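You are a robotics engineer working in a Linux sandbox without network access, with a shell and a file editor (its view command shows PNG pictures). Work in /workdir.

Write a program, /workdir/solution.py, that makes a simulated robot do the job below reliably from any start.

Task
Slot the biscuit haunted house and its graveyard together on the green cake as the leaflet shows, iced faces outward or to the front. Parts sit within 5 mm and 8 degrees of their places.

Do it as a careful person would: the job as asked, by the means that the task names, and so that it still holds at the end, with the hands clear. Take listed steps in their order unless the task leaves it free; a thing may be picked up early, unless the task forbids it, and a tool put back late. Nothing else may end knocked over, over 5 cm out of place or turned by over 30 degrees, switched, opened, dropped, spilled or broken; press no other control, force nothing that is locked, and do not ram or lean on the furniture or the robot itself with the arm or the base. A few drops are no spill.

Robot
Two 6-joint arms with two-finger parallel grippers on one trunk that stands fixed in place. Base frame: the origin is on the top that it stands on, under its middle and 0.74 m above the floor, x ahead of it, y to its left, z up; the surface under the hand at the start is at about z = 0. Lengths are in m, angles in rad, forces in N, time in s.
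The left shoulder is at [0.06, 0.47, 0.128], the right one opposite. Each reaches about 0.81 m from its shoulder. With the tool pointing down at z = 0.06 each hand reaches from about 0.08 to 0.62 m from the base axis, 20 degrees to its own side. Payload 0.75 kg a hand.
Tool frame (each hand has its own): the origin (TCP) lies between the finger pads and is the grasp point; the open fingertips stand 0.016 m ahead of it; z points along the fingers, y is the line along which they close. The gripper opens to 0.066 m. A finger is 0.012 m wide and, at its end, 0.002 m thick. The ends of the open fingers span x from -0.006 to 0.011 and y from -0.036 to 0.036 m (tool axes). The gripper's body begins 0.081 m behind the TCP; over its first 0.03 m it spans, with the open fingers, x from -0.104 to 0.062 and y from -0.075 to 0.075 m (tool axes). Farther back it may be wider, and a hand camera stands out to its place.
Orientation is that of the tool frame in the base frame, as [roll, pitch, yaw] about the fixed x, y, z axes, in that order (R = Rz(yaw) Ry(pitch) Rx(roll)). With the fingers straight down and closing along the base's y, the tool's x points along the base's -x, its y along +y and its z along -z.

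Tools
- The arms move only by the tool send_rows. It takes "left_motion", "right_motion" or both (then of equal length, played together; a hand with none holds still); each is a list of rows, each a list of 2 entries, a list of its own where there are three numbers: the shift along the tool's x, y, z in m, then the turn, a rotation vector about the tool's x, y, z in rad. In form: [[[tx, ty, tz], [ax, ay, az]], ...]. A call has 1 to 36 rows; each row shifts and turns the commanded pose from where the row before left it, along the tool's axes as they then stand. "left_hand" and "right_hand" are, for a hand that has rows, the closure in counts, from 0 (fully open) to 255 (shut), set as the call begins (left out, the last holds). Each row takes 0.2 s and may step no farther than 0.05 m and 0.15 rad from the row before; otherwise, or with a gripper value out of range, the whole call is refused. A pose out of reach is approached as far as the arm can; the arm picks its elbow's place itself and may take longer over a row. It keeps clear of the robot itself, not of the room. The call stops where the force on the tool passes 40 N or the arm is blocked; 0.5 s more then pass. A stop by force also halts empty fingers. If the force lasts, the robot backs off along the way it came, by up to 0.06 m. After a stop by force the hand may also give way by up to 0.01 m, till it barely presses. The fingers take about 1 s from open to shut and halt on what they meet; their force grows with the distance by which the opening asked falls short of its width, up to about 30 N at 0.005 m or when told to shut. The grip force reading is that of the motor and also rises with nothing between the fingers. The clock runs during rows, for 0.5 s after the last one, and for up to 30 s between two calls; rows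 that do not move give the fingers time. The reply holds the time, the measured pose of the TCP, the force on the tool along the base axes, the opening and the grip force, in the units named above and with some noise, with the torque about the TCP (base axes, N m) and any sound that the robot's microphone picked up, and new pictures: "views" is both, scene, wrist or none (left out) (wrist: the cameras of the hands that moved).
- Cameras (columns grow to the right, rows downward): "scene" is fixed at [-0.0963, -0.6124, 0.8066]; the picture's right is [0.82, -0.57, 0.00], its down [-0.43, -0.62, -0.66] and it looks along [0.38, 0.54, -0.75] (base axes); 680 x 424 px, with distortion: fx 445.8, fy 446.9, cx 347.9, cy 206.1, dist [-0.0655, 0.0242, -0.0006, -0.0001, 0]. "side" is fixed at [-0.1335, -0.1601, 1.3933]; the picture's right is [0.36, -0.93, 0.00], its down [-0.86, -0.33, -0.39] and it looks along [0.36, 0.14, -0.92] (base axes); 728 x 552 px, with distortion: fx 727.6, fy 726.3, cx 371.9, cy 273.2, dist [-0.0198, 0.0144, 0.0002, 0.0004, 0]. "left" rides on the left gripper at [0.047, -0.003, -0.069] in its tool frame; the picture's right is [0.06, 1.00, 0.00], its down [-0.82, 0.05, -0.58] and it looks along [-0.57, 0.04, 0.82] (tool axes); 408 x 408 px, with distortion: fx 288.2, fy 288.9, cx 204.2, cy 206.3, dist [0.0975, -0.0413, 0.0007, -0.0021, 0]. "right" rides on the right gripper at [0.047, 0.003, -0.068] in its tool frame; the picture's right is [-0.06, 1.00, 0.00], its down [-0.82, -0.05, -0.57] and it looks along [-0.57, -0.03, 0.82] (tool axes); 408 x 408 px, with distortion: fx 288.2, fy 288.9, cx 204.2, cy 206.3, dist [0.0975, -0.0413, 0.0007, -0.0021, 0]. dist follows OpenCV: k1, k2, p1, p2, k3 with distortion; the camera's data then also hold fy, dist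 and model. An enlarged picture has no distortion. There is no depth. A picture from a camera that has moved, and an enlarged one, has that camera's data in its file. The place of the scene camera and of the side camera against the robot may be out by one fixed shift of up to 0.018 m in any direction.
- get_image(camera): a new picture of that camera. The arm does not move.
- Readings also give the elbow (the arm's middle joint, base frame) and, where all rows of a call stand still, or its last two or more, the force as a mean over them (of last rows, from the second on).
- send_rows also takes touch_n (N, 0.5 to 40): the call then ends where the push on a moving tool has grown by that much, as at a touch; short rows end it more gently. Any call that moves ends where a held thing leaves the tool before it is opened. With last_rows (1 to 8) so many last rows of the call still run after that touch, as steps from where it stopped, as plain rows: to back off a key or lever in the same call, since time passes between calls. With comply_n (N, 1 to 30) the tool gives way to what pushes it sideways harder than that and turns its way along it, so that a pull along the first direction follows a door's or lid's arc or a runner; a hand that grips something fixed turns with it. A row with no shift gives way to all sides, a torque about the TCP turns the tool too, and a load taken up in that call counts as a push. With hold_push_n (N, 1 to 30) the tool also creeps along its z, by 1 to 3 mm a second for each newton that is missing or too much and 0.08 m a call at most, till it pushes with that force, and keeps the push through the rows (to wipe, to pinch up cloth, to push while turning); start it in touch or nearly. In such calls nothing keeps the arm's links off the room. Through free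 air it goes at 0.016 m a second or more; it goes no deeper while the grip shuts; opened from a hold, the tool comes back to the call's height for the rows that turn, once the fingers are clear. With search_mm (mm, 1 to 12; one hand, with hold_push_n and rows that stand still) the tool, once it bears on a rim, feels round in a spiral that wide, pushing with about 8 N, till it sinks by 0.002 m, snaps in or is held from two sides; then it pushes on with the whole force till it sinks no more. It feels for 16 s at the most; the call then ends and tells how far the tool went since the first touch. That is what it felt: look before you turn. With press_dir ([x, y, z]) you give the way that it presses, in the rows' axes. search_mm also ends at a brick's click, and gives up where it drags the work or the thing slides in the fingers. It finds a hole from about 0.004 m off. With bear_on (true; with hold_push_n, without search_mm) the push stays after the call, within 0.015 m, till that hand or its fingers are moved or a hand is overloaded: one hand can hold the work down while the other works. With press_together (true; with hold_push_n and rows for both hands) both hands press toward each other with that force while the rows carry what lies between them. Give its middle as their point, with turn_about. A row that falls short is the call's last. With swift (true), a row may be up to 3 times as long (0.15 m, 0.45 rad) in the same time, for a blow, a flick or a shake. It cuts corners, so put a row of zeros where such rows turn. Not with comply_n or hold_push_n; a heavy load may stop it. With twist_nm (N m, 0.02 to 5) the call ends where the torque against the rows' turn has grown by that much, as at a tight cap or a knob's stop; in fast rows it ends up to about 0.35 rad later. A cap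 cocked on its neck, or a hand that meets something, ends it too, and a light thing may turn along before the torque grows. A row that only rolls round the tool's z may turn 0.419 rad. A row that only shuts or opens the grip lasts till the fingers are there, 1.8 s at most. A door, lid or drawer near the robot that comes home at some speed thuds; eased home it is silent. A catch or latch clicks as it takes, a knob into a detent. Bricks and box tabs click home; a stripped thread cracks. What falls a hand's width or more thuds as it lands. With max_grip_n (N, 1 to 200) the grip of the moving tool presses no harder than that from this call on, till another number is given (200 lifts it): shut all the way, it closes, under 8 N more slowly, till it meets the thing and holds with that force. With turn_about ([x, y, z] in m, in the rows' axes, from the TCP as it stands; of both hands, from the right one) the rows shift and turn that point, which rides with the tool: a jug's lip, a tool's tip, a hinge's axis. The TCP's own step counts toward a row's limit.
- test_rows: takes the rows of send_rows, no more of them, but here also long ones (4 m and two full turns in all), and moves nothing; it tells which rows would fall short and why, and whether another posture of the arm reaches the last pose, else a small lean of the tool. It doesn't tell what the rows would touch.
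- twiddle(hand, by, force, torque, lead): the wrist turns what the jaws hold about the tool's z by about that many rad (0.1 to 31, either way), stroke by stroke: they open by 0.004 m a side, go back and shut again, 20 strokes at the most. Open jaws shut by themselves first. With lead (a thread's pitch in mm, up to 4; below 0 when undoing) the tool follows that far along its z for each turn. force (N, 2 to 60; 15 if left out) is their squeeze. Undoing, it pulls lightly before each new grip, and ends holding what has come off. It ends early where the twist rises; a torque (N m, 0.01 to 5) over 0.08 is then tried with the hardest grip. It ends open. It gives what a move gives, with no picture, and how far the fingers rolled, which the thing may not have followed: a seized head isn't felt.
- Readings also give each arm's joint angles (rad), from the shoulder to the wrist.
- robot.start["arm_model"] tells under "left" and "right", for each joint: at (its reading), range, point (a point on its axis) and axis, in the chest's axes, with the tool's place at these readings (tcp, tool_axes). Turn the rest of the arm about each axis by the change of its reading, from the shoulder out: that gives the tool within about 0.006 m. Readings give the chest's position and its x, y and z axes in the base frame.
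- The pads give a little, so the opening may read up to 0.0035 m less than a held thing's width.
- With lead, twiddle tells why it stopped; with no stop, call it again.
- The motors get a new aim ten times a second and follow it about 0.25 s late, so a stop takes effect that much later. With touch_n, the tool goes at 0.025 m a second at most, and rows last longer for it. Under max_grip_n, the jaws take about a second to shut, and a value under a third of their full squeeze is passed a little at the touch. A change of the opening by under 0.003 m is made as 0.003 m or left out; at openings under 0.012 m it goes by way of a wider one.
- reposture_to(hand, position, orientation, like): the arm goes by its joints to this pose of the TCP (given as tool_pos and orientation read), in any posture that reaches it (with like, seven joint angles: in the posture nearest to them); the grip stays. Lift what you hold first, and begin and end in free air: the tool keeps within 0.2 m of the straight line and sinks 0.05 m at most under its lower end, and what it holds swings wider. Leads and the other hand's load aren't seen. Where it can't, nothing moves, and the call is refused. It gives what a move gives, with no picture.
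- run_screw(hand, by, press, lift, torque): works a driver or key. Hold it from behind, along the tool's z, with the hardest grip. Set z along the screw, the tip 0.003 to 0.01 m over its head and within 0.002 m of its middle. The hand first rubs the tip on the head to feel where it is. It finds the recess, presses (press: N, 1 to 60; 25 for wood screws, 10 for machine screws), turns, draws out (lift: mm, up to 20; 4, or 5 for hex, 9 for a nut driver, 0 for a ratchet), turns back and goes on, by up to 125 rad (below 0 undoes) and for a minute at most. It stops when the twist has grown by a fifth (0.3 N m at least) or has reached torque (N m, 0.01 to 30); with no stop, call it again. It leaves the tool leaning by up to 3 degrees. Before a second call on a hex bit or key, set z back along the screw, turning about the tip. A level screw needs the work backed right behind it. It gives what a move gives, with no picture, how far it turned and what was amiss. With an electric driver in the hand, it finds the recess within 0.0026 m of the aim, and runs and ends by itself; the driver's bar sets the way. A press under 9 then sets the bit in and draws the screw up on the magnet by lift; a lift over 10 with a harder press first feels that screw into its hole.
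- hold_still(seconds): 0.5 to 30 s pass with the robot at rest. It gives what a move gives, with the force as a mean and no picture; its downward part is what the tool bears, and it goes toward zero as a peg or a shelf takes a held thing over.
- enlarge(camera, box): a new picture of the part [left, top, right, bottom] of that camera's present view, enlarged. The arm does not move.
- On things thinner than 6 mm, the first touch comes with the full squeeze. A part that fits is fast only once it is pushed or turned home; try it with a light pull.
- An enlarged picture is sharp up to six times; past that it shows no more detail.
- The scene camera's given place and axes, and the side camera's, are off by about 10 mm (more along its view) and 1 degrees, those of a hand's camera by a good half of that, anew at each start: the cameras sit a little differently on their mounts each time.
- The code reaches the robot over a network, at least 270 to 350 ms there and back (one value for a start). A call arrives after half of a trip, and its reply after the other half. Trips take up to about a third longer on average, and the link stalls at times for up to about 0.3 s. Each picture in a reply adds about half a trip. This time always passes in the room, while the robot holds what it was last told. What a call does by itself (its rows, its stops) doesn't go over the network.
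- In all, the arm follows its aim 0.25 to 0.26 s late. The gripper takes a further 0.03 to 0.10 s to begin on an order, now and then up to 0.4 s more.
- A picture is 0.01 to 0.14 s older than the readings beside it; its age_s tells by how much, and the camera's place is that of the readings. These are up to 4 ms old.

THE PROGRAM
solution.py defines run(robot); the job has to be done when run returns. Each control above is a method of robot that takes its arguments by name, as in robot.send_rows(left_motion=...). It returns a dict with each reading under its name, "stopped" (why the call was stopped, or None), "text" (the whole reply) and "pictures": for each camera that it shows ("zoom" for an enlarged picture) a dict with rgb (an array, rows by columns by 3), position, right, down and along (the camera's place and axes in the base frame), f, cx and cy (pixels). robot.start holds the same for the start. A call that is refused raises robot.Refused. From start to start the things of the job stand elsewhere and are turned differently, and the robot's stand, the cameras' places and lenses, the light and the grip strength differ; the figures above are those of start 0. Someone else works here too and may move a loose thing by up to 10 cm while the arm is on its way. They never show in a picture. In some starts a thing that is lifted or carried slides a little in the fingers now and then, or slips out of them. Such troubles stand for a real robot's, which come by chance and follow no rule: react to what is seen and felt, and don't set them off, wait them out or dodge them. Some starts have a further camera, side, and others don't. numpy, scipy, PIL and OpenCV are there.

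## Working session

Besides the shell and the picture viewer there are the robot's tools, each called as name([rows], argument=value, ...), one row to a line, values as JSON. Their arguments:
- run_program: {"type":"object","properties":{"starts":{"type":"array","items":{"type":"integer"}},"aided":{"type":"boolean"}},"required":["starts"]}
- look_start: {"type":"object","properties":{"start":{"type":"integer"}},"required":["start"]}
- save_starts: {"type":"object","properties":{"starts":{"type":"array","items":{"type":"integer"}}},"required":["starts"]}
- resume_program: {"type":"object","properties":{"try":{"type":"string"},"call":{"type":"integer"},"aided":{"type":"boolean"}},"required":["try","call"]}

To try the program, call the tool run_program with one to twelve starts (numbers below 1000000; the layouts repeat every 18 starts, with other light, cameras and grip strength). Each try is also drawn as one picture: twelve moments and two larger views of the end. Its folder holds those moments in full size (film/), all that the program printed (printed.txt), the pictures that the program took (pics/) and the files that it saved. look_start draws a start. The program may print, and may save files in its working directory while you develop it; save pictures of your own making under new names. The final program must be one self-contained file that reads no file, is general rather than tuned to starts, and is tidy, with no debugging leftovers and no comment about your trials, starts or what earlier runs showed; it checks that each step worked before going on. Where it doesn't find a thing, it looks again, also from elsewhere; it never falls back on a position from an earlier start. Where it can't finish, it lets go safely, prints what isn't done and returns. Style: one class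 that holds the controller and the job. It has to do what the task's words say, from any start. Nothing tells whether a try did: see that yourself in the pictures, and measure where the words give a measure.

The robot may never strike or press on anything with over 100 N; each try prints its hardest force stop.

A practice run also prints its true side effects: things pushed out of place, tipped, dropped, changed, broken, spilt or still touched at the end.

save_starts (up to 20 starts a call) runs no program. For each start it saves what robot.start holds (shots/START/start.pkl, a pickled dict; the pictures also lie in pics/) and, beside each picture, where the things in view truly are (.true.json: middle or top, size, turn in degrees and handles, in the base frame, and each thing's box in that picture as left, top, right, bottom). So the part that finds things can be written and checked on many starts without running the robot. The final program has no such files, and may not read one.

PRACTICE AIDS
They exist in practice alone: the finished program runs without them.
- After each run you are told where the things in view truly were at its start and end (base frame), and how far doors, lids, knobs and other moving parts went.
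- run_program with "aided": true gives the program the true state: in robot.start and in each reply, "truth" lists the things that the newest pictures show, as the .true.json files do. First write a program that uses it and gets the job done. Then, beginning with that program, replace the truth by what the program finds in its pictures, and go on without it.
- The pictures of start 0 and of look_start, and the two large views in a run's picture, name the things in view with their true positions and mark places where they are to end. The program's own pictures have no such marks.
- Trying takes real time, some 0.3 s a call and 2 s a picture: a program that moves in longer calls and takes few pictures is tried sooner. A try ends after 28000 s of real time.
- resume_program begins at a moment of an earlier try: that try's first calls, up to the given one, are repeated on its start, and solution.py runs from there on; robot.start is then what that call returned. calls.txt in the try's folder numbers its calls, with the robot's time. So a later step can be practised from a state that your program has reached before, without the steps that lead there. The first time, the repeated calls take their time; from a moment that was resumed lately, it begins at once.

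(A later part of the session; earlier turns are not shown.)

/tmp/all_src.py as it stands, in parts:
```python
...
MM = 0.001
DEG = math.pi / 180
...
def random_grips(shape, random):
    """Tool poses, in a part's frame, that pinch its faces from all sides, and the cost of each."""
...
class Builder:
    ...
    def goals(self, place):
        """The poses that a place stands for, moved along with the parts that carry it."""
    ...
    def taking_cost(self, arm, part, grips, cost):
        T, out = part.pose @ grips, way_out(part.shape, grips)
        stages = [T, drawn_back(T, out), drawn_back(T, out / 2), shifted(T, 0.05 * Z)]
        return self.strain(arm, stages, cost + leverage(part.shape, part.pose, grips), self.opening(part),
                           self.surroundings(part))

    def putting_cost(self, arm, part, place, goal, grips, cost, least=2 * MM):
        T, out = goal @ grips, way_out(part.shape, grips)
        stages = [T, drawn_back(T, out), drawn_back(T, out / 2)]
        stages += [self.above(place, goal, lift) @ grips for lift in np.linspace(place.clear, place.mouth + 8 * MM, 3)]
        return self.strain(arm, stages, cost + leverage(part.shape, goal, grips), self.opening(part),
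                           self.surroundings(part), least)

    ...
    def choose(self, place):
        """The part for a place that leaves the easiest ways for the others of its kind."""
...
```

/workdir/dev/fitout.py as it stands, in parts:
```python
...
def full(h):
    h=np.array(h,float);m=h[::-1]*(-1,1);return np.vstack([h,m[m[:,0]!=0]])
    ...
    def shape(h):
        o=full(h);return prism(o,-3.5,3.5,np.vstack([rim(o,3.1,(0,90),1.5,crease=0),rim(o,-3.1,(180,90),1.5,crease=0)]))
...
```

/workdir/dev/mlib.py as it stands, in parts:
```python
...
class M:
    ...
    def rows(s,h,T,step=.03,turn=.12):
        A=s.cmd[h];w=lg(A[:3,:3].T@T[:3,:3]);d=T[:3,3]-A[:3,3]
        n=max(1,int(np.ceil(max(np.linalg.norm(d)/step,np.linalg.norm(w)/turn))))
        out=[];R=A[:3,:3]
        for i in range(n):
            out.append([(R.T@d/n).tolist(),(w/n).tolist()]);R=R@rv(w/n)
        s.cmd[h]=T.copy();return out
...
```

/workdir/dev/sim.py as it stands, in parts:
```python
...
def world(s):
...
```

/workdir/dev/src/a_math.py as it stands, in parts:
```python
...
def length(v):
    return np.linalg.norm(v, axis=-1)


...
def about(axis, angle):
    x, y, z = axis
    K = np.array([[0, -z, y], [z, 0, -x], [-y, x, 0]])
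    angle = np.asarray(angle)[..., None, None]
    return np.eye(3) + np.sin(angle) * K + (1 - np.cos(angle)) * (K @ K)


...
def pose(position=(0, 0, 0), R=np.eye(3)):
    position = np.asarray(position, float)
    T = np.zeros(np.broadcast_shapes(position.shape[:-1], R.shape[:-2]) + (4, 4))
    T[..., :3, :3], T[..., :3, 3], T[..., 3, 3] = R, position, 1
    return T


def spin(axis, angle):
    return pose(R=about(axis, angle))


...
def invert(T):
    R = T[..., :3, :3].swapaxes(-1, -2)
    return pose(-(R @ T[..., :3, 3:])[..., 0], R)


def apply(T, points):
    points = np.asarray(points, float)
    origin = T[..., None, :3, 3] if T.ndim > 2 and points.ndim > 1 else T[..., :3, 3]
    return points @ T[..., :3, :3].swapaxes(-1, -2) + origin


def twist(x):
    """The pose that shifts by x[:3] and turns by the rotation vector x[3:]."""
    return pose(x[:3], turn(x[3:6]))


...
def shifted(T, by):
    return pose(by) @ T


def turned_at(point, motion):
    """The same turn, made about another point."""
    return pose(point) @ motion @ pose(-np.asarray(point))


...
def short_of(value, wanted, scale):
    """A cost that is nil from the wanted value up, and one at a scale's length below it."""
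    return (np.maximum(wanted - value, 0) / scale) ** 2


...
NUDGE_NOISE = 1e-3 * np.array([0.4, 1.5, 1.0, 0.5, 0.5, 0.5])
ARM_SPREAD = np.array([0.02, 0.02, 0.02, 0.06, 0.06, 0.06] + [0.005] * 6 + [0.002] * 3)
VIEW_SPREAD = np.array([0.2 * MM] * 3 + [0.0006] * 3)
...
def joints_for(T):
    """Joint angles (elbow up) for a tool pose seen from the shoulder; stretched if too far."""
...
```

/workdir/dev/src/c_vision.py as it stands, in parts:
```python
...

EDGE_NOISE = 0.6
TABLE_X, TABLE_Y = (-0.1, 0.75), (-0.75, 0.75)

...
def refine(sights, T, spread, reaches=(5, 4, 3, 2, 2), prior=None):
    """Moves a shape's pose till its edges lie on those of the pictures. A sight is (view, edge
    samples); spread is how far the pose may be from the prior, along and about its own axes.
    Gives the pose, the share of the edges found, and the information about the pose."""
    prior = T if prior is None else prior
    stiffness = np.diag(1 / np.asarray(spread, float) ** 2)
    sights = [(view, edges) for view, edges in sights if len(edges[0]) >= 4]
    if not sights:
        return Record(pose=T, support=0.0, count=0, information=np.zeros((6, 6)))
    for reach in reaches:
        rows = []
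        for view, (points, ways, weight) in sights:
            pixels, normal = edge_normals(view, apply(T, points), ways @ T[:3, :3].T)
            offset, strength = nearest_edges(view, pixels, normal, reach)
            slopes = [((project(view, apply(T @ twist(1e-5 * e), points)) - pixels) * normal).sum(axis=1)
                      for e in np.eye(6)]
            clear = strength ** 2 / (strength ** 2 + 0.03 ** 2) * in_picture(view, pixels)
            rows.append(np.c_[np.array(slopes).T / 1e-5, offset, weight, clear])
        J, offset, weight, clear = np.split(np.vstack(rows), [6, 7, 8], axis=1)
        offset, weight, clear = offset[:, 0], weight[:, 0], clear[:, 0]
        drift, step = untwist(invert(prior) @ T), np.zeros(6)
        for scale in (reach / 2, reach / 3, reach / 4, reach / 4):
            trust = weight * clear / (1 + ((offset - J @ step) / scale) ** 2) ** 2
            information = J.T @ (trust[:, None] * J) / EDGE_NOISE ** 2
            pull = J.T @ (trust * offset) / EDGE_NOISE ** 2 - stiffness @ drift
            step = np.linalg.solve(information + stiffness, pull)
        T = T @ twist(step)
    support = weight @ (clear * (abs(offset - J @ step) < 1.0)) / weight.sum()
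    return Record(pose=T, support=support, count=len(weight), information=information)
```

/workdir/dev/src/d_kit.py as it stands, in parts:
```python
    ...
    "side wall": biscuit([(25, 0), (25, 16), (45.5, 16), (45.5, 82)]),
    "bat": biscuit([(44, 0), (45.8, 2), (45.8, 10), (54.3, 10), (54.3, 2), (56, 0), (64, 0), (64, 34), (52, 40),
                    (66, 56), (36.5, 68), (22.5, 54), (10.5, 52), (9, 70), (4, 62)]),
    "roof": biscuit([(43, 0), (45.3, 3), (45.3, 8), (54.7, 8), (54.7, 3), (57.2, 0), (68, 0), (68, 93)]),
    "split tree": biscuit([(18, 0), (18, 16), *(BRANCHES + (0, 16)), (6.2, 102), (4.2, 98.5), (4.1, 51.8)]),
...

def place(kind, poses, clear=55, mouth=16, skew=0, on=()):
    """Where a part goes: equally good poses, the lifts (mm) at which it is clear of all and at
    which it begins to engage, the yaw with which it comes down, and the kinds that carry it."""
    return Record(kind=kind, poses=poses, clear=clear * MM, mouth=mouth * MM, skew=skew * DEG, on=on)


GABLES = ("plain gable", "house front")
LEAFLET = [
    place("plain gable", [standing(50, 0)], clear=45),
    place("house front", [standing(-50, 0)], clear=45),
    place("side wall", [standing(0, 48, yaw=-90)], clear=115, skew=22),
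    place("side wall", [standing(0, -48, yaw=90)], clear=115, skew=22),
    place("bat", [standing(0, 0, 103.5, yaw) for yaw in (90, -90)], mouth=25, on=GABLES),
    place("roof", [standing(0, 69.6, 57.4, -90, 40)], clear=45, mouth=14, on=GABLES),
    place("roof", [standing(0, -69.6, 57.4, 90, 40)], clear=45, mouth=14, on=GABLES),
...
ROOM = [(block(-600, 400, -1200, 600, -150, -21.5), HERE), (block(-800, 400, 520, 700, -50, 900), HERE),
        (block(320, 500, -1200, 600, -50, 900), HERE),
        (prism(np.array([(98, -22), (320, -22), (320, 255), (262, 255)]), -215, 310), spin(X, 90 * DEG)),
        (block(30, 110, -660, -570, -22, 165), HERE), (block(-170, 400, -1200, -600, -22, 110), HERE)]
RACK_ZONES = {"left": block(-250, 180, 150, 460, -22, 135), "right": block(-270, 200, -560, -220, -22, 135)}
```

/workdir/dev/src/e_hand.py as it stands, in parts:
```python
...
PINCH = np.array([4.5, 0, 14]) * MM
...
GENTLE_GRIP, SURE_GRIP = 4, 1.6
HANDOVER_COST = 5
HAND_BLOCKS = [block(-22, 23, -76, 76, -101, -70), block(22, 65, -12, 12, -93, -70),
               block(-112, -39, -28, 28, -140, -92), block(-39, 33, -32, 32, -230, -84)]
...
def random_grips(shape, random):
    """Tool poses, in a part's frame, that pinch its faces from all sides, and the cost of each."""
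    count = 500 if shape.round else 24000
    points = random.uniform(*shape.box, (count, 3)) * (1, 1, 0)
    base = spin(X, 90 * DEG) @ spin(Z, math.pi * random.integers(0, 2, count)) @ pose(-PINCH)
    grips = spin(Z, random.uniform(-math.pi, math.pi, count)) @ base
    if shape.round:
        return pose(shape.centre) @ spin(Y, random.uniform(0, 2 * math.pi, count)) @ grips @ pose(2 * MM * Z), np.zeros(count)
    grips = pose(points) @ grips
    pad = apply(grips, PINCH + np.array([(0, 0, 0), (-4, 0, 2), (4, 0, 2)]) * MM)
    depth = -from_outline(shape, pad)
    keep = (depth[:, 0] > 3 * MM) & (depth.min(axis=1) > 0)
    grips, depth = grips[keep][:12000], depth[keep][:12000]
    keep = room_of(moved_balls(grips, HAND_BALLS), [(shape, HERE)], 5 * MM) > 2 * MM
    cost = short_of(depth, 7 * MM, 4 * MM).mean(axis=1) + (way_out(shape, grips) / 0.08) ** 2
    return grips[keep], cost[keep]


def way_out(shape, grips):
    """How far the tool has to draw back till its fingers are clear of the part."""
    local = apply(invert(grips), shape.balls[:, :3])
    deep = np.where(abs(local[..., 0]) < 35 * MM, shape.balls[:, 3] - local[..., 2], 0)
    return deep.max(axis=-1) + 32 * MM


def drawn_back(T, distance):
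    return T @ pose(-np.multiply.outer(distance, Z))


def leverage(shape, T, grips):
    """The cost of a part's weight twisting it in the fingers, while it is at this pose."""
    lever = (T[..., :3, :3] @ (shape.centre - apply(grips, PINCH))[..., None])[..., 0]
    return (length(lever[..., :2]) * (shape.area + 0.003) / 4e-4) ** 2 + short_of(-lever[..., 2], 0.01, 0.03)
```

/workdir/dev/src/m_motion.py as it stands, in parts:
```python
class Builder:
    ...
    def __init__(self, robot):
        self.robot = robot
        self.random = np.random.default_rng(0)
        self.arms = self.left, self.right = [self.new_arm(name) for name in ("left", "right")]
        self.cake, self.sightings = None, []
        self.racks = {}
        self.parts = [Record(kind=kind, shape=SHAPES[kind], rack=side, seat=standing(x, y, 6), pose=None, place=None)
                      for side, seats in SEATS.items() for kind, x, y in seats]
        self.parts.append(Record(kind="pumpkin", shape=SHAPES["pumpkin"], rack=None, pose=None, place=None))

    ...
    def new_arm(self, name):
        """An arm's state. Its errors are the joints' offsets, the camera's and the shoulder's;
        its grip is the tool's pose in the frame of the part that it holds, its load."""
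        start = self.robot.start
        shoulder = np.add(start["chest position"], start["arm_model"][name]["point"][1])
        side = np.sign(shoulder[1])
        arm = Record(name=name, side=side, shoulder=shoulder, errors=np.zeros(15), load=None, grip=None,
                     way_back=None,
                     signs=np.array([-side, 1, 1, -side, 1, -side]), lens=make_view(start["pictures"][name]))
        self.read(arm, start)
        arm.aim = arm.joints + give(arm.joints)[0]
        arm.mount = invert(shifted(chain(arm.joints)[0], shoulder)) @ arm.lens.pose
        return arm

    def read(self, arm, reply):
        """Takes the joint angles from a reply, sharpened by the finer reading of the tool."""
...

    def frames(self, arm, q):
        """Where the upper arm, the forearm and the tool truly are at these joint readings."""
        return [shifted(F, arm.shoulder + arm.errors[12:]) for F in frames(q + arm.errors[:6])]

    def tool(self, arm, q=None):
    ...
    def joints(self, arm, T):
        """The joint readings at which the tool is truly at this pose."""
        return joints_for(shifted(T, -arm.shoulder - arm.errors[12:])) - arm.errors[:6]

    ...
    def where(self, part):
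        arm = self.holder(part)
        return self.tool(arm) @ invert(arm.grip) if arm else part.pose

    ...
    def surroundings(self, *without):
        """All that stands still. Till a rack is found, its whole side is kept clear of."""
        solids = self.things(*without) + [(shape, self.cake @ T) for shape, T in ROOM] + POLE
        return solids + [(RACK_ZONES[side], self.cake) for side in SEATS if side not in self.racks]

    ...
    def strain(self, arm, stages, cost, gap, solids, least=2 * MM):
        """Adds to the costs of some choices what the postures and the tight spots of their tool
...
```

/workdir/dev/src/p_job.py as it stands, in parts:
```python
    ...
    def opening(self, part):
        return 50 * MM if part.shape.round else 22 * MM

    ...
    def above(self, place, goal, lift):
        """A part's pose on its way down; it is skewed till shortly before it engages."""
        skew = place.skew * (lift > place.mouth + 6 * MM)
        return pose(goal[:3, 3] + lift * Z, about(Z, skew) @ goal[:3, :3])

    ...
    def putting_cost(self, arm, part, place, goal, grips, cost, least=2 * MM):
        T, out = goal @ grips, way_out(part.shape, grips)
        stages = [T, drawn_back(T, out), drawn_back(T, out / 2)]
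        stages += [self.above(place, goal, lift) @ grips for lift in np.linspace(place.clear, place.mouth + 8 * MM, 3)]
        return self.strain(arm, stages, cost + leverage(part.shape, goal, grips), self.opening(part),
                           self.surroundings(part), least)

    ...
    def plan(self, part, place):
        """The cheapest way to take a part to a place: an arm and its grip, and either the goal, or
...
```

View /workdir/start0/pics/000_side.png

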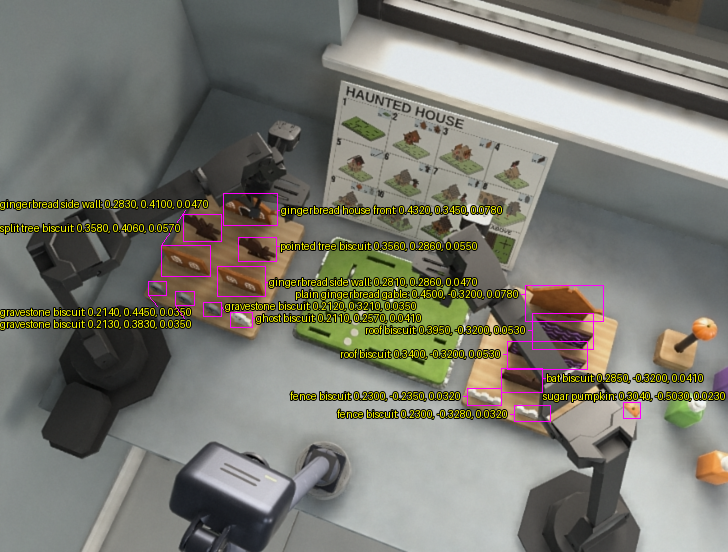

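```bash
cd /workdir/dev; cat lib.py sim.py t2.py x8.py lg.sh show.py; ls /workdir/runs | tail -15; cat /workdir/shots/0/pics/000_side.true.json | head -c 2500
```

```text
"""loads the program's sections for offline work"""
import glob,os
_d=os.path.dirname(os.path.abspath(__file__))
open('/tmp/all_src.py','w').write(''.join(open(_f).read() for _f in sorted(glob.glob(_d+'/src/*.py'))))
exec(compile(open('/tmp/all_src.py').read(),'/tmp/all_src.py','exec'))
import pickle,json,sys,time
np.set_printoptions(precision=2,suppress=True,linewidth=170)
def save(n,im): cv2.imwrite(n,np.ascontiguousarray(np.clip(im,0,255).astype(np.uint8)[...,::-1] if im.ndim==3 else np.clip(im,0,255).astype(np.uint8)))
def tile(ims,cols):
    ims=[np.clip(i,0,255).astype(np.uint8) for i in ims];ims=[np.dstack([i]*3) if i.ndim==2 else i for i in ims]
    H=max(i.shape[0] for i in ims);W=max(i.shape[1] for i in ims)
    ims=[cv2.copyMakeBorder(np.ascontiguousarray(i),0,H-i.shape[0],0,W-i.shape[1],0) for i in ims]
    while len(ims)%cols: ims.append(np.zeros_like(ims[0]))
    return np.vstack([np.hstack(ims[i:i+cols]) for i in range(0,len(ims),cols)])
def draw(view,P,k=1,col=(255,0,255),im=None,r=10):
    if im is None: im=cv2.resize(np.clip(view.rgb,0,255).astype(np.uint8),None,fx=k,fy=k,interpolation=cv2.INTER_CUBIC)
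    if len(P):
      for u in project(view,np.asarray(P)):
        if np.abs(u).max()<3000: cv2.circle(im,(int(((u[0]+.5)*k-.5)*16),int(((u[1]+.5)*k-.5)*16)),r,col,-1,cv2.LINE_AA,4)
    return im
def label(im,t,y=12): cv2.putText(im,str(t),(3,y),0,.42,(0,0,0),3);cv2.putText(im,str(t),(3,y),0,.42,(255,255,0),1);return im
def rectify(view,T,ur,vr,res=.25,g=10,z=0):
    """picture on the plane z of the frame T (mm)"""
    u=np.arange(ur[0],ur[1],res);v=np.arange(vr[1],vr[0],-res)
    P=np.stack([*np.meshgrid(u,v),np.full((len(v),len(u)),float(z))],-1)*MM
    im=np.clip(cv2.remap(view.rgb,project(view,apply(T,P)).astype(np.float32),None,cv2.INTER_CUBIC),0,255).astype(np.uint8)
    if g:
        ov=im.copy()
        for k in np.arange(np.ceil(ur[0]/g),ur[1]/g):
            x=int(round((k*g-ur[0])/res));cv2.line(ov,(x,0),(x,len(v)),(0,255,255) if k%5 else (255,255,0),1)
        for k in np.arange(np.ceil(vr[0]/g),vr[1]/g):
            y=int(round((vr[1]-k*g)/res));cv2.line(ov,(0,y),(len(u),y),(0,255,255) if k%5 else (255,255,0),1)
        im=cv2.addWeighted(im,.75,ov,.25,0)
        for k in np.arange(np.ceil(ur[0]/g),ur[1]/g): cv2.putText(im,str(int(k*g)),(int((k*g-ur[0])/res)-8,10),0,.33,(255,255,255),1)
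        for k in np.arange(np.ceil(vr[0]/g),vr[1]/g): cv2.putText(im,str(int(k*g)),(0,int((vr[1]-k*g)/res)+4),0,.33,(255,255,255),1)
    return im
_BY={**SHAPES,'cake':CAKE,'rack':RACK,**dict(enumerate(FINGER_BLOCKS+HAND_BLOCKS+UPPER_BLOCKS+FOREARM_BLOCKS))}
def kept(run):
    out=[]
    with open(glob.glob(f'/workdir/runs/{run}*/keep.pkl')[0],'rb') as f:
        while True:
            try: d=pickle.load(f)
            except Exception: break
            if 'view' in d: d['view'].rgb=d['view'].rgb.astype(np.float32)
            out.append(d)
    return out
def opened(d):
    V=[]
    for v in d['views']:
        v=Record(**v);v.rgb=cv2.imdecode(v.jpg,1).astype(np.float32);v.vague=[(_BY[n],T) for n,T in v.vague];V.append(v)
    return V,[(_BY[n],T) for n,T in d['others']]
def shown(d,k=1,prior=False):
    V,others=opened(d);ims=[]
    for v in V:
        if d['tag']=='rack': e=visible_edges(v,others,HERE,others);im=draw(v,e[0],k,r=7)
        else:
            s=(SHAPES[d['name']],d['result']);im=None
            im=draw(v,visible_edges(v,[(CAKE,d['cake'])],HERE,others[1:]+[s])[0],k,(0,255,255),r=5*k)
            if prior: im=draw(v,visible_edges(v,[(s[0],d['prior'])],HERE,others)[0],k,(255,255,0),im,r=5*k)
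            im=draw(v,visible_edges(v,[s],HERE,others+[s])[0],k,im=im,r=6*k)
        ims.append(label(im,f"{d['call']} {d['name']} {v.arm}"))
    return ims
def scatter(r,xr,yr,title='',size=(400,330),im=None,col=(0,0,200)):
    W,H=size
    f=lambda x,y:(int((x-xr[0])/(xr[1]-xr[0])*W),int((yr[1]-y)/(yr[1]-yr[0])*H))
    if im is None:
        im=np.full((H,W,3),255,np.uint8)
        for rg,k in ((xr,0),(yr,1)):
            st=10**np.floor(np.log10((rg[1]-rg[0])/2.5))
            for t in np.arange(np.ceil(rg[0]/st)*st,rg[1],st):
                a,b=(f(t,yr[0]),f(t,yr[1])) if k==0 else (f(xr[0],t),f(xr[1],t));cv2.line(im,a,b,(210,210,210));cv2.putText(im,f'{t:g}'[:5],(a[0]+2,a[1]-3),0,.35,(0,0,0))
    for p in r: cv2.circle(im,tuple(16*np.array(f(p[0],p[1]))),int(16*(p[2] if len(p)>2 else 1.5)),col,-1,cv2.LINE_AA,4)
    return label(im,title)
"""offline planning harness: perfect arms, true poses"""
from lib import *
src=''.join(open(f).read() for f in sorted(glob.glob('/workdir/dev/src/[m-y]*.py')))
VERB=[0]
Builder.note=lambda self,*a: print('   ',*[round(float(x),3) if isinstance(x,(float,np.floating)) else x for x in a]) if VERB[0] else None
Builder.keep=lambda *a:None
F=pickle.load(open('/workdir/dev/fixed.pkl','rb'))
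def world(s):
    st=pickle.load(open(f'/workdir/shots/{s}/start.pkl','rb'))
    b=Builder(Record(start=st))
    th={(t['name'],tuple(t['centre'])):t for c in('side','scene') for t in json.load(open(f'/workdir/shots/{s}/pics/000_{c}.true.json'))['things']}.values()
    T=F[s,'side'][1]; b.cake=flat_pose(T[0,3],T[1,3],CAKE_TOP,0)
    for side,ref in (('left','gingerbread house front'),('right','plain gingerbread gable')):
        r=[t for t in th if t['name']==ref][0]; b.racks[side]=flat_pose(*r['centre'][:2],0,(r['yaw']+90)*DEG)
    for p in b.parts:
        if p.rack: p.pose=b.racks[p.rack]@p.seat
        else:
            t=[t for t in th if 'pump' in t['name']][0]; p.pose=flat_pose(*t['centre'][:2],0,0)@UPRIGHT
            if t['tilt']: p.pose=pose((*t['centre'][:2],.0125))@spin(Z,t['yaw']*DEG)@UPRIGHT@spin(X,t['tilt']*DEG)@pose(-p.shape.centre)
    return b
from sim import *
for s in map(int,sys.argv[1:]):
    b=world(s);print('layout',s,b.cake[:2,3])
    for place in LEAFLET:
        t=time.time();part=b.choose(place)
        pl=b.plan(part,place)
        ang=lambda G:round(math.degrees(math.atan2(G[0,2],-G[1,2])))
        if np.isfinite(pl.cost): print(f'  {part.kind:13s}{pl.arm.name:6s}{pl.cost:5.1f}',(apply(pl.grip,PINCH)[:2]*1e3).round(),ang(pl.grip),*(['HAND',(apply(pl.second,PINCH)[:2]*1e3).round(),ang(pl.second),pl.meeting[:3,3]] if pl.meeting is not None else []),f'{time.time()-t:.1f}s')
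        else: print('  ',part.kind,'FAIL')
        part.pose=b.cake@place.poses[0];part.place=place;part.rack=None
def run(robot):
    b = make(robot); D=[]
    try:
        b.learn_arms()
        for arm in b.arms: b.find_rack(arm)
        base=dict(cake=b.cake,errors=[a.errors for a in b.arms],mount=[a.mount for a in b.arms],shoulder=[a.shoulder for a in b.arms],things=_named(b.things()),
                  first=[(s.arm.name,s.joints,s.camera,s.weight) for s in b.sightings])
        for arm in b.arms:
            for i in range(36):
                c=apply(b.cake,CAKE_MIDDLE+b.random.uniform(-.05,.05,3)*(1,1.5,0))
                pts=c+grid((.04*X,1),(.04*Y,1))+.003*Z
                h=b.random.uniform(0,6.3);e=b.random.uniform(20,75)
                q=b.vantage(arm,[pts],b.surroundings(),normal=np.array([math.cos(h),math.sin(h),0])*1.3,near=.16,steep=(e-6,e+6))
                if not len(q): continue
                try: b.travel(arm,q[b.random.integers(min(len(q),25))])
                except RuntimeError as e: b.note('TROUBLE',e); continue
                v=b.look(arm)
                D.append(dict(arm=arm.name,joints=v.joints,aim=arm.aim,pose=v.pose,focal=v.focal,centre=v.centre,dist=v.dist,png=cv2.imencode('.png',v.rgb.astype(np.uint8))[1],vague=_named(v.vague)))
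            b.park(arm)
    except Exception: traceback.print_exc(file=_LOG); print(traceback.format_exc()[-600:])
    pickle.dump((base,D),open('cal.pkl','wb'))
    finish(b)
#!/bin/bash
# lg.sh RUN from to : compact log
f=$(ls -d /workdir/runs/$1*)/log.txt
awk -v a=${2:-0} -v b=${3:-99999} '$1+0>=a && $1+0<=b || $1!~/^[0-9]+$/' $f | awk '/ closed /{printf "%s/%s/%s ", $(NF-2),$(NF-1),$NF; c=1; next} {if(c){print ""; c=0}; print}' | sed 's/np.float64//g; s/np.int64//g; s/  */ /g' | cut -c1-300
# show.py run first last [scale] [cols] [name]
from lib import *
a=sys.argv;k=int(a[4]) if len(a)>4 else 1;cols=int(a[5]) if len(a)>5 else 4
ims=[im for d in kept(a[1]) if int(a[2])<=d['call']<=int(a[3]) and (len(a)<7 or a[6] in d['name']) for im in shown(d,k,k>1)]
print(len(ims));save('/tmp/a.png',tile(ims[:20],cols))
035_start0
035_start5
035_start9
036_start1
036_start12
036_start6
037_start0
037_start11
037_start16
037_start3
037_start4
037_start7
038_start0
038_start16
038_start4
{"time_s": 0.0, "things": [{"name": "gingerbread house front", "centre": [0.432, 0.345, 0.078], "size": [0.153, 0.007, 0.145], "yaw": -91.0, "tilt": 0, "foot_top_z": [0.006, 0.151], "box": [223, 193, 277, 225]}, {"name": "gingerbread side wall", "centre": [0.283, 0.41, 0.047], "size": [0.091, 0.007, 0.082], "yaw": -91.0, "tilt": 0, "foot_top_z": [0.006, 0.088], "box": [161, 245, 210, 276]}, {"name": "gingerbread side wall", "centre": [0.281, 0.286, 0.047], "size": [0.091, 0.007, 0.082], "yaw": -91.0, "tilt": 0, "foot_top_z": [0.006, 0.088], "box": [217, 266, 265, 296]}, {"name": "split tree biscuit", "centre": [0.358, 0.406, 0.057], "size": [0.084, 0.007, 0.102], "yaw": -91.0, "tilt": 0, "foot_top_z": [0.006, 0.108], "box": [183, 214, 221, 241]}, {"name": "pointed tree biscuit", "centre": [0.356, 0.286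, 0.055], "size": [0.084, 0.007, 0.098], "yaw": -91.0, "tilt": 0, "foot_top_z": [0.006, 0.104], "box": [238, 237, 276, 261]}, {"name": "ghost biscuit", "centre": [0.211, 0.257, 0.041], "size": [0.044, 0.007, 0.07], "yaw": -91.0, "tilt": 0, "foot_top_z": [0.006, 0.076], "box": [230, 312, 252, 327]}, {"name": "gravestone biscuit", "centre": [0.214, 0.445, 0.035], "size": [0.032, 0.007, 0.058], "yaw": -91.0, "tilt": 0, "foot_top_z": [0.006, 0.064], "box": [148, 281, 166, 295]}, {"name": "gravestone biscuit", "centre": [0.213, 0.383, 0.035], "size": [0.032, 0.007, 0.058], "yaw": -91.0, "tilt": 0, "foot_top_z": [0.006, 0.064], "box": [175, 291, 194, 305]}, {"name": "gravestone biscuit", "centre": [0.212, 0.321, 0.035], "size": [0.032, 0.007, 0.058], "yaw": -91.0, "tilt": 0, "foot_top_z": [0.006, 0.064], "box": [203, 302, 221, 316]}, {"name": "plain gingerbread gable", "centre": [0.45, -0.32, 0.078], "size": [0.153, 0.007, 0.145], "yaw": -90.0, "tilt": 0, "foot_top_z": [0.006, 0.151], "box": [525, 285, 603, 321]}, {"name": "bat biscuit", "centre": [0.285, -0.32, 0.041], "size": [0.132, 0.007, 0.07], "yaw": -90.0, "tilt": 0, "foot_top_z": [0.006, 0.076], "box": [501, 368, 542, 392]}, {"name": "roof biscuit", "centre": [0.34, -0.32, 0.053], "size": [0.136, 0.007, 0.093], "yaw": -90.0, "tilt": 0, "foot_top_z": [0.006, 0.099], "box": [507, 341, 587, 369]}, {"name": "roof biscuit", "centre": [0.395, -0.32, 0.053], "size": [0.136, 0.007, 0.093], "yaw": -90.0, "tilt": 0, "foot_top_z": [0.006, 0.099], "box": [532, 313, 593, 349]}, {"name": "sugar pumpkin", "centre": [0.304, -0.503, 0.023], "size": [0.032, 0.032, 0.045], "yaw": -19.0, "tilt": 0, "foot_top_z": [0.0, 0.045], 
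```

```bash
cd /workdir/dev; cat c6.py; cat c8.py
```

```text
from lib import *
from scipy.optimize import least_squares
from c3 import torque,out
EX={'tiltx':.005,'tilty':.005,'up_z':.002,'up_x':.002,'side':.002,'fore':.002,'fore_x':.002,'w_off':.002,'sk2':.005,'sk3':.005,'sk4':.005,'sk5':.005,'sk6':.005,
    'g2':.004,'g3':.004,'g4':.02,'g5':.02,'g6':.05,'b2':.005,'b3':.005,'b4':.005,'b5':.005,'b6':.005,'s1':.01,'s2':.01,'s3':.01,'s4':.01,'s5':.01,'s6':.01,'d1':.002,'d2':.002,'d3':.002,'d4':.002,'d5':.002,'d6':.002}
def tool(Q,t,dr,e):
    g=lambda k:e.get(k,0.)
    q=Q+t*[0,*[g(f'g{i}') for i in range(2,7)]]+np.tanh(t/np.array([1,.1,.1,.05,.05,.02]))*[0,*[g(f'b{i}') for i in range(2,7)]]+Q*[g(f's{i}') for i in range(1,7)]+dr*[g(f'd{i}') for i in range(1,7)]
    return (spin(X,g('tiltx'))@spin(Y,g('tilty'))@spin(Z,q[:,0])@spin(X,g('sk2'))@spin(Y,q[:,1])@pose(UPPER_ARM+(g('up_x'),g('side'),g('up_z')))@spin(X,g('sk3'))@spin(Y,q[:,2])@pose((g('fore_x'),0,FOREARM+g('fore')))@spin(X,g('sk4'))
        @spin(Z,q[:,3])@pose((g('w_off'),0,0))@spin(X,g('sk5'))@spin(Y,q[:,4])@spin(X,g('sk6'))@spin(Z,q[:,5])@pose(HAND*Z))
def fit(s,keys):
    base,S=out[s];A=[]
    for k,name in enumerate(('left','right')):
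        D=[d for d in S if d[0]==name];Q=np.array([d[1] for d in D])
        A.append((Q,np.array([torque(q) for q in Q]),np.sign(np.diff(Q,axis=0,prepend=Q[:1])),invert(np.array([d[2] for d in D])),np.array([np.linalg.cholesky(d[3]).T for d in D])))
    n=15+len(keys)
    def miss(x,k):
        Q,t,dr,Ci,L=A[k];y=x[4+k*n:4+k*n+n];e=y[:15]*ARM_SPREAD
        cake=base['cake']@flat_pose(*(x[:4]*(.05,.05,.002,.1)))
        M=Ci@invert(cake)@shifted(tool(Q+e[:6],t,dr,{a:b*EX[a] for a,b in zip(keys,y[15:])}),base['shoulder'][k]+e[12:])@base['mount'][k]@twist(e[6:12])
        return np.c_[M[:,:3,3],(M[:,2,1]-M[:,1,2])/2,(M[:,0,2]-M[:,2,0])/2,(M[:,1,0]-M[:,0,1])/2]
    x0=np.r_[np.zeros(4),*[np.r_[base['errors'][k]/ARM_SPREAD,np.zeros(len(keys))] for k in(0,1)]]
    r=least_squares(lambda x:np.r_[*[(A[k][4]@miss(x,k)[...,None]).ravel() for k in(0,1)],x],x0,loss='soft_l1',f_scale=2)
    P=[(lambda m:m[:,:3]+np.cross(m[:,3:],[0,-.05,.2]))(miss(r.x,k)).std(0)*1e3 for k in(0,1)]
    return r.cost,P,[[r.x[4+k*n+15+i]*EX[a]*1e3 for i,a in enumerate(keys)] for k in(0,1)],r.x
if __name__=='__main__':
    have=sys.argv[1].split(',') if len(sys.argv)>1 else []
    B=[fit(s,have) for s in out]
    for b in B: print(round(b[0]),b[1],np.array(b[2]).round(1).tolist(),b[3][:4]*(50,50,2,100))
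    R=[]
    for a in EX:
        if a in have: continue
        F=[fit(s,have+[a]) for s in out];R.append((sum(b[0]-f[0] for b,f in zip(B,F)),a,np.array([[f[2][k][-1] for f in F] for k in(0,1)]).round(1).tolist()))
    for r in sorted(R)[::-1][:8]: print(round(r[0]),*r[1:])
from lib import *
for s in (0,3,4,7,11,16):
  for d in kept(f'037_start{s}'):
    if d['tag']!='fit' or len(d['views'])!=1 or d['name']!='roof': continue
    V,others=opened(d);v=V[0];sh=SHAPES['roof'];T=d['prior']
    if abs(unit(v.pose[:3,3]-apply(T,sh.centre))@T[:3,2])<.4: continue
    F=v.vague[-10][1];F2=v.vague[-9][1];tool=v.vague[-11][1];pin=apply(invert(T),apply(tool,PINCH))
    t0=time.time();e=visible_edges(v,[(sh,T)],T,others)
    A=np.arange(-75,76,2.5)*DEG
    U=search([(v,e)],[T@turned_at(pin,spin(Z,a)) for a in A],grid((T[:3,0]*2*MM,6),(T[:3,1]*2*MM,6)),2.5)
    for r in ((9,7,5,4,3),(3,2,2)):
        f=refine([(v,visible_edges(v,[(sh,U)],U,others+[(sh,U)]))],U,[.004]*3+[.06]*3,r);U=f.pose
    def lev(U):
        l=apply(U,sh.centre)-apply(tool,PINCH);t=np.cross(l,-Z);return (tool[:3,:3].T@t*1e3).round()
    print(s,d['call'],round(f.support,2),'turn',round(untwist(invert(T)@U)[5]/DEG),'pin',(pin*1e3).round(),(apply(invert(U),apply(tool,PINCH))*1e3).round(),'lever',lev(T),lev(U),round(time.time()-t0,1))
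```

```bash
cd /workdir/runs; grep -h " closed " 037_*/log.txt | awk '{print $(NF-1), $NF}' | sort -n | awk '{printf "%.1f/%.1f ", $1,$2}' | fold -w 200 | head -20; echo; grep -h " closed " 037_start7/log.txt | tail -30 | awk '{printf "%s/%s/%s ", $(NF-2),$(NF-1),$NF}'; cat ../dev/c3.py | head -30
```

```text
4.8/0.0 4.8/0.1 4.8/0.1 5.2/0.0 5.2/0.1 5.2/0.1 5.6/0.0 5.6/0.0 5.6/0.0 5.6/0.1 5.6/0.1 5.6/0.1 5.6/0.1 5.6/0.2 5.6/3.1 5.6/3.7 5.6/4.3 5.8/2.0 5.8/3.3 5.8/3.4 5.9/0.1 5.9/1.2 5.9/1.5 5.9/1.8 5.9/2.1 
5.9/2.6 5.9/2.8 5.9/3.3 5.9/3.3 5.9/3.5 5.9/3.6 5.9/3.6 5.9/3.6 5.9/3.7 5.9/3.7 5.9/4.7 6.0/2.4 6.0/2.7 6.0/2.9 6.0/3.0 6.0/3.0 6.0/3.2 6.1/1.5 6.1/2.3 6.1/2.6 6.1/2.6 6.1/2.8 6.1/2.8 6.1/2.9 6.1/3.2 
6.2/1.7 6.2/1.9 6.2/2.5 6.2/2.6 6.2/2.6 6.2/2.9 6.2/2.9 6.3/1.3 6.3/1.4 6.3/1.9 6.3/2.0 6.3/2.7 6.7/0.1 7.0/0.1 
10.4/5.9/3.6 10.4/5.9/4.7 10.7/6.3/1.3 10.4/5.6/4.3 10.4/5.6/3.7 10.4/5.6/3.1 10.7/6.3/2.7 10.4/5.9/3.7 10.4/5.2/0.1 10.7/5.2/0.1 10.4/4.8/0.1 10.7/5.6/0.1 10.7/5.6/0.2 10.4/4.8/0.1 10.7/5.6/0.0 10.4/5.9/0.1 10.4/5.2/0.0 10.4/4.8/0.0 10.7/5.6/0.1 10.7/5.6/0.1 10.7/5.6/0.0 10.4/7.0/0.1 10.4/5.6/0.0 10.4/6.7/0.1 10.7/5.6/0.1 from lib import *
from scipy.optimize import least_squares
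out=pickle.load(open('c1.pkl','rb'))
def torque(q):
    T, points, axes = chain(q)
    masses = ((0.8, 2, 0.65 * points[2]), (0.75, 3, 0.4 * points[2] + 0.6 * points[3]),(0.9, 6, points[3] + 0.1 * T[:3, 2] - 0.015 * T[:3, 0]))
    t = np.zeros(6)
    for mass, c, centre in masses:
        lever, a = centre - points[:c], axes[:c]
        t[:c] += 9.81 * mass * (a[:, 1] * lever[:, 0] - a[:, 0] * lever[:, 1])
    return t
def feats(q,aim,kind):
    t=torque(q);F=[]
    if 'g' in kind: F.append(t*np.array([0,.004,.004,.02,.02,.05]))
    if 'b' in kind: F.append(np.tanh(t/np.array([1,.1,.1,.05,.05,.02]))*.005)
    if 's' in kind: F.append(q*.01)
    if 'c' in kind: F+= [np.sin(q)*.005,np.cos(q)*.005]
    return np.array(F).reshape(-1,6)
for kind in (sys.argv[1:] if __name__=="__main__" else []):
  for s,(base,S) in out.items():
    for k,name in enumerate(('left','right')):
        D=[d for d in S if d[0]==name];Fs=np.array([feats(d[1],d[4],kind) for d in D]);Q=np.array([d[1] for d in D]);L=[np.linalg.cholesky(d[3]).T for d in D]
        def miss(x):
            e=x[:15]*ARM_SPREAD;dq=(Fs*x[15:].reshape(-1,6)).sum(1)
            C=shifted(frames(Q+e[:6]+dq)[2],base['shoulder'][k]+e[12:])@base['mount'][k]@twist(e[6:12])
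            return np.array([untwist(invert(base['cake']@d[2])@c) for d,c in zip(D,C)])
        r=least_squares(lambda x:np.r_[np.concatenate([l@m for l,m in zip(L,miss(x))]),x],np.r_[base['errors'][k]/ARM_SPREAD,np.zeros(Fs.shape[1]*6)],loss='soft_l1',f_scale=2)
        m=miss(r.x);P=m[:,:3]+np.cross(m[:,3:],[0,-.05,.2])
        print(kind,s,name,len(D),'chi',np.sqrt((r.fun[:6*len(D)]**2).mean()).round(2),'err',P.std(0)*1e3,'rot',m[:,3:].std(0)*1e3,r.x[15:].round(1))
```

```bash
cd /workdir/dev; rm -rf src_old; cp -r src src_old; python - <<'EOF'
import re
def sub(f,a,b):
    s=open('src/'+f).read(); assert s.count(a)==1,(f,a,s.count(a)); open('src/'+f,'w').write(s.replace(a,b))
# --- math
sub('a_math.py',"[0.005] * 6 + [0.002] * 3)","[0.005] * 6 + [0.002] * 3 + [0.005] * 2)")
# --- vision
sub('c_vision.py',"EDGE_NOISE = 0.6\n","EDGE_NOISE, EDGE_SAMPLES = 0.6, 40\n")
sub('c_vision.py',"""            rows.append(np.c_[np.array(slopes).T / 1e-5, offset, weight, clear])
        J, offset, weight, clear = np.split(np.vstack(rows), [6, 7, 8], axis=1)
        offset, weight, clear = offset[:, 0], weight[:, 0], clear[:, 0]
""","""            worth = np.full(len(clear), min(1, EDGE_SAMPLES / weight.sum()) / EDGE_NOISE ** 2)
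            rows.append(np.c_[np.array(slopes).T / 1e-5, offset, weight, clear, worth])
        J, (offset, weight, clear, worth) = np.vstack(rows)[:, :6], np.vstack(rows)[:, 6:].T
""")
sub('c_vision.py',"""            trust = weight * clear / (1 + ((offset - J @ step) / scale) ** 2) ** 2
            information = J.T @ (trust[:, None] * J) / EDGE_NOISE ** 2
            pull = J.T @ (trust * offset) / EDGE_NOISE ** 2 - stiffness @ drift
            step = np.linalg.solve(information + stiffness, pull)
""","""            trust = weight * clear * worth / (1 + ((offset - J @ step) / scale) ** 2) ** 2
            information = J.T @ (trust[:, None] * J)
            step = np.linalg.solve(information + stiffness, J.T @ (trust * offset) - stiffness @ drift)
""")
# --- kit
sub('d_kit.py',"(45.8, 2), (45.8, 10), (54.3, 10), (54.3, 2)","(46, 2), (46, 10), (54.6, 10), (54.6, 2)")
sub('d_kit.py',"(54.7, 8), (54.7, 3)","(55, 8), (55, 3)")
sub('d_kit.py','''def place(kind, poses, clear=55, mouth=16, skew=0, on=()):
    """Where a part goes: equally good poses, the lifts (mm) at which it is clear of all and at
    which it begins to engage, the yaw with which it comes down, and the kinds that carry it."""
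    return Record(kind=kind, poses=poses, clear=clear * MM, mouth=mouth * MM, skew=skew * DEG, on=on)
''','''def place(kind, poses, clear=55, mouth=16, skew=0, steeper=0, on=()):
    """Where a part goes: equally good poses, the lifts (mm) at which it is clear of all and at
    which it begins to engage, the yaw with which it comes down, how much steeper than it will
    lie it is set on its notches, and the kinds that carry it."""
    return Record(kind=kind, poses=poses, clear=clear * MM, mouth=mouth * MM, skew=skew * DEG, on=on,
                  release=turned_at(np.array([0, 8, 3.5]) * MM, spin(X, steeper * DEG)))
''')
s=open('src/d_kit.py').read().replace("skew=22","skew=32").replace("clear=45, mouth=14, on=GABLES","clear=40, mouth=10, steeper=25, on=GABLES");open('src/d_kit.py','w').write(s)
# --- hand
sub('e_hand.py','''def leverage(shape, T, grips):
    """The cost of a part's weight twisting it in the fingers, while it is at this pose."""
    lever = (T[..., :3, :3] @ (shape.centre - apply(grips, PINCH))[..., None])[..., 0]
    return (length(lever[..., :2]) * (shape.area + 0.003) / 4e-4) ** 2 + short_of(-lever[..., 2], 0.01, 0.03)
''','''def leverage(shape, T, grips):
    """The cost of a part's weight twisting it in the fingers, while it is at this pose; infinite
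    where it would swing."""
    lever = (T[..., :3, :3] @ (shape.centre - apply(grips, PINCH))[..., None])[..., 0]
    swing = abs((np.cross(lever, Z) * (T @ grips)[..., :3, 1]).sum(axis=-1)) * shape.area / SWING_LIMIT
    cost = swing ** 2 + (length(lever[..., :2]) / 0.05) ** 2 + short_of(-lever[..., 2], 0.01, 0.03)
    return np.where(swing < 1.3, cost, np.inf)
''')
sub('e_hand.py',"HANDOVER_COST = 5\n","SWING_LIMIT = 1.2e-4\nHANDOVER_COST = 5\n")
sub('e_hand.py',"""    points = random.uniform(*shape.box, (count, 3)) * (1, 1, 0)
""","""    widest = 1.3 * SWING_LIMIT / shape.area
    points = random.uniform(*np.clip(shape.box, (-widest, 0, 0), (widest, 1, 0)), (count, 3))
""")
# --- motion
sub('m_motion.py',"errors=np.zeros(15)","errors=np.zeros(17)")
sub('m_motion.py',"Its errors are the joints' offsets, the camera's and the shoulder's;","Its errors are the joints' offsets, the camera's and the base's;")
sub('m_motion.py','''    def frames(self, arm, q):
        """Where the upper arm, the forearm and the tool truly are at these joint readings."""
        return [shifted(F, arm.shoulder + arm.errors[12:]) for F in frames(q + arm.errors[:6])]
''','''    def base(self, arm):
        return pose(arm.shoulder) @ twist(np.r_[arm.errors[12:], 0])

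    def frames(self, arm, q):
        """Where the upper arm, the forearm and the tool truly are at these joint readings."""
        return [self.base(arm) @ F for F in frames(q + arm.errors[:6])]
''')
sub('m_motion.py',"joints_for(shifted(T, -arm.shoulder - arm.errors[12:]))","joints_for(invert(self.base(arm)) @ T)")
sub('m_motion.py',"self.cake, self.sightings = None, []","self.cake, self.scene, self.sightings = None, None, []")
sub('m_motion.py',"[(shape, self.cake @ T) for shape, T in ROOM]","[(shape, self.scene @ T) for shape, T in ROOM]")
sub('m_motion.py',"(RACK_ZONES[side], self.cake)","(RACK_ZONES[side], self.scene)")
# --- planning
sub('p_job.py','''        return pose(goal[:3, 3] + lift * Z, about(Z, skew) @ goal[:3, :3])''','''        return shifted(turned_at(goal[:3, 3], spin(Z, skew)) @ goal @ place.release, lift * Z)''')
sub('p_job.py','''        T, out = goal @ grips, way_out(part.shape, grips)
        stages = [T, drawn_back(T, out), drawn_back(T, out / 2)]
        stages += [self.above(place, goal, lift) @ grips for lift in np.linspace(place.clear, place.mouth + 8 * MM, 3)]
        return self.strain(arm, stages, cost + leverage(part.shape, goal, grips), self.opening(part),''','''        T, out = goal @ place.release @ grips, way_out(part.shape, grips)
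        stages = [T, drawn_back(T, out), drawn_back(T, out / 2)]
        stages += [self.above(place, goal, lift) @ grips for lift in np.linspace(place.clear, place.mouth + 8 * MM, 3)]
        return self.strain(arm, stages, cost + leverage(part.shape, goal @ place.release, grips), self.opening(part),''')
EOF
sed -i 's/b.cake=flat_pose(T\[0,3\]/b.scene=b.cake=flat_pose(T[0,3]/' sim.py
cat > t4.py <<'EOF'
from sim import *
kinds=sys.argv[1].split(',')
for s in map(int,sys.argv[2:]):
    b=world(s);print('layout',s,b.cake[:2,3])
    for place in LEAFLET:
        t=time.time()
        if place.kind in kinds or kinds==['all']:
            part=b.choose(place);pl=b.plan(part,place)
            ang=lambda G:round(math.degrees(math.atan2(G[0,2],-G[1,2])))
            if np.isfinite(pl.cost): print(f'  {part.kind:13s}{pl.arm.name:6s}{pl.cost:5.1f}',(apply(pl.grip,PINCH)[:2]*1e3).round(),ang(pl.grip),*(['HAND',(apply(pl.second,PINCH)[:2]*1e3).round(),ang(pl.second),pl.meeting[:3,3]] if pl.meeting is not None else []),f'{time.time()-t:.1f}s')
            else: print('  ',part.kind,'FAIL')
        else: part=[p for p in b.parts if p.kind==place.kind and not p.place][0]
        part.pose=b.cake@place.poses[0];part.place=place;part.rack=None
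EOF
time python t4.py roof 0 1 2 3 4 5 6 7 8
```

```text
layout 0 [0.38 0.04]
   roof FAIL
   roof FAIL
layout 1 [0.36 0.1 ]
   roof FAIL
   roof FAIL
layout 2 [0.34 0.19]
   roof FAIL
   roof FAIL
layout 3 [0.34 0.07]
   roof FAIL
   roof FAIL
layout 4 [0.38 0.09]
   roof FAIL
   roof FAIL
layout 5 [0.37 0.06]
   roof FAIL
   roof FAIL
layout 6 [0.38 0.11]
   roof FAIL
   roof FAIL
layout 7 [0.36 0.07]
   roof FAIL
   roof FAIL
layout 8 [0.38 0.2 ]
   roof FAIL
   roof FAIL
real	0m25.425s
user	0m24.398s
sys	0m1.045s
```

```bash
cd /workdir/dev; cat > t5.py <<'EOF'
from sim import *
for s in map(int,sys.argv[1:]):
    b=world(s);print('layout',s,b.cake[:2,3])
    for place in LEAFLET[:7]:
        part=[p for p in b.parts if p.kind==place.kind and not p.place][-1]
        if place.kind=='roof':
            G,c=random_grips(part.shape,b.random);ang=np.degrees(np.arctan2(G[:,0,2],-G[:,1,2]))
            def show(n,cost):
                ok=np.isfinite(cost);h=np.histogram(ang[ok],np.arange(-90,91,15))[0];print('   ',n,ok.sum(),h,round(cost.min(),1),(apply(G[cost.argmin()],PINCH)*1e3).round(),round(ang[cost.argmin()]))
            for arm in b.arms: show('take '+arm.name,b.taking_cost(arm,part,G,c))
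            for d in (15,25,35):
                place.release=turned_at(np.array([0, 8, 3.5]) * MM, spin(X, d * DEG))
                for arm in b.arms: show(f'put {d} '+arm.name,b.putting_cost(arm,part,place,b.goals(place)[0],G,c))
        part.pose=b.cake@place.poses[0];part.place=place;part.rack=None
EOF
python t5.py 0 2
```

```text
layout 0 [0.38 0.04]
    take left 0 [0 0 0 0 0 0 0 0 0 0 0 0] inf [ 3. 25.  0.] 89
    take right 2248 [  0  49 128 256 353 398 401 284 265  99  15   0] 0.2 [-1. 86.  0.] 3
    put 15 left 0 [0 0 0 0 0 0 0 0 0 0 0 0] inf [ 3. 25.  0.] 89
    put 15 right 0 [0 0 0 0 0 0 0 0 0 0 0 0] inf [ 3. 25.  0.] 89
    put 25 left 0 [0 0 0 0 0 0 0 0 0 0 0 0] inf [ 3. 25.  0.] 89
    put 25 right 0 [0 0 0 0 0 0 0 0 0 0 0 0] inf [ 3. 25.  0.] 89
    put 35 left 1146 [ 78 129 127 190 245 256 108   0   0   0   0   0] 0.2 [ 2. 85.  0.] -6
    put 35 right 254 [ 78 128  35   0   0   0   0   0   0   0   0   0] 1.5 [ 0. 79.  0.] -77
    take left 0 [0 0 0 0 0 0 0 0 0 0 0 0] inf [11. 51.  0.] 7
    take right 1959 [  0   0  54 142 294 393 374 337 240 117   8   0] 0.2 [ 1. 82.  0.] -1
    put 15 left 0 [0 0 0 0 0 0 0 0 0 0 0 0] inf [11. 51.  0.] 7
    put 15 right 0 [0 0 0 0 0 0 0 0 0 0 0 0] inf [11. 51.  0.] 7
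    put 25 left 0 [0 0 0 0 0 0 0 0 0 0 0 0] inf [11. 51.  0.] 7
    put 25 right 0 [0 0 0 0 0 0 0 0 0 0 0 0] inf [11. 51.  0.] 7
    put 35 left 708 [  0   0   0   0   0   0   0 184 162 146 120  81] 0.4 [-2. 85.  0.] 37
    put 35 right 748 [  0   0   0   0   0   0   3 221 162 146 120  81] 0.4 [-2. 85.  0.] 37
layout 2 [0.34 0.19]
    take left 521 [  0   0   0   0   0   0   0   1 196 201 111  12] 0.6 [-2. 85.  0.] 44
    take right 1949 [  0  27 102 211 353 398 401 273 150  34   0   0] 0.2 [-1. 86.  0.] 3
    put 15 left 0 [0 0 0 0 0 0 0 0 0 0 0 0] inf [ 3. 25.  0.] 89
    put 15 right 0 [0 0 0 0 0 0 0 0 0 0 0 0] inf [ 3. 25.  0.] 89
    put 25 left 0 [0 0 0 0 0 0 0 0 0 0 0 0] inf [ 3. 25.  0.] 89
    put 25 right 0 [0 0 0 0 0 0 0 0 0 0 0 0] inf [ 3. 25.  0.] 89
    put 35 left 1446 [ 78 129 127 190 245 256 288 106  14   0   0   0] 0.2 [-1. 86.  0.] 3
    put 35 right 0 [0 0 0 0 0 0 0 0 0 0 0 0] inf [ 3. 25.  0.] 89
    take left 468 [  0   0   0   0   0   0   0   0  92 216 124  36] 0.7 [ 2. 85.  0.] 50
    take right 1867 [  0   6  76 226 302 393 374 332 134  24   0   0] 0.2 [ 1. 82.  0.] -1
    put 15 left 0 [0 0 0 0 0 0 0 0 0 0 0 0] inf [11. 51.  0.] 7
    put 15 right 0 [0 0 0 0 0 0 0 0 0 0 0 0] inf [11. 51.  0.] 7
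    put 25 left 0 [0 0 0 0 0 0 0 0 0 0 0 0] inf [11. 51.  0.] 7
    put 25 right 0 [0 0 0 0 0 0 0 0 0 0 0 0] inf [11. 51.  0.] 7
    put 35 left 1451 [  0   0   0  11 132 273 262 249 162 146 120  81] 0.2 [ 1. 82.  0.] -1
    put 35 right 0 [0 0 0 0 0 0 0 0 0 0 0 0] inf [11. 51.  0.] 7
```

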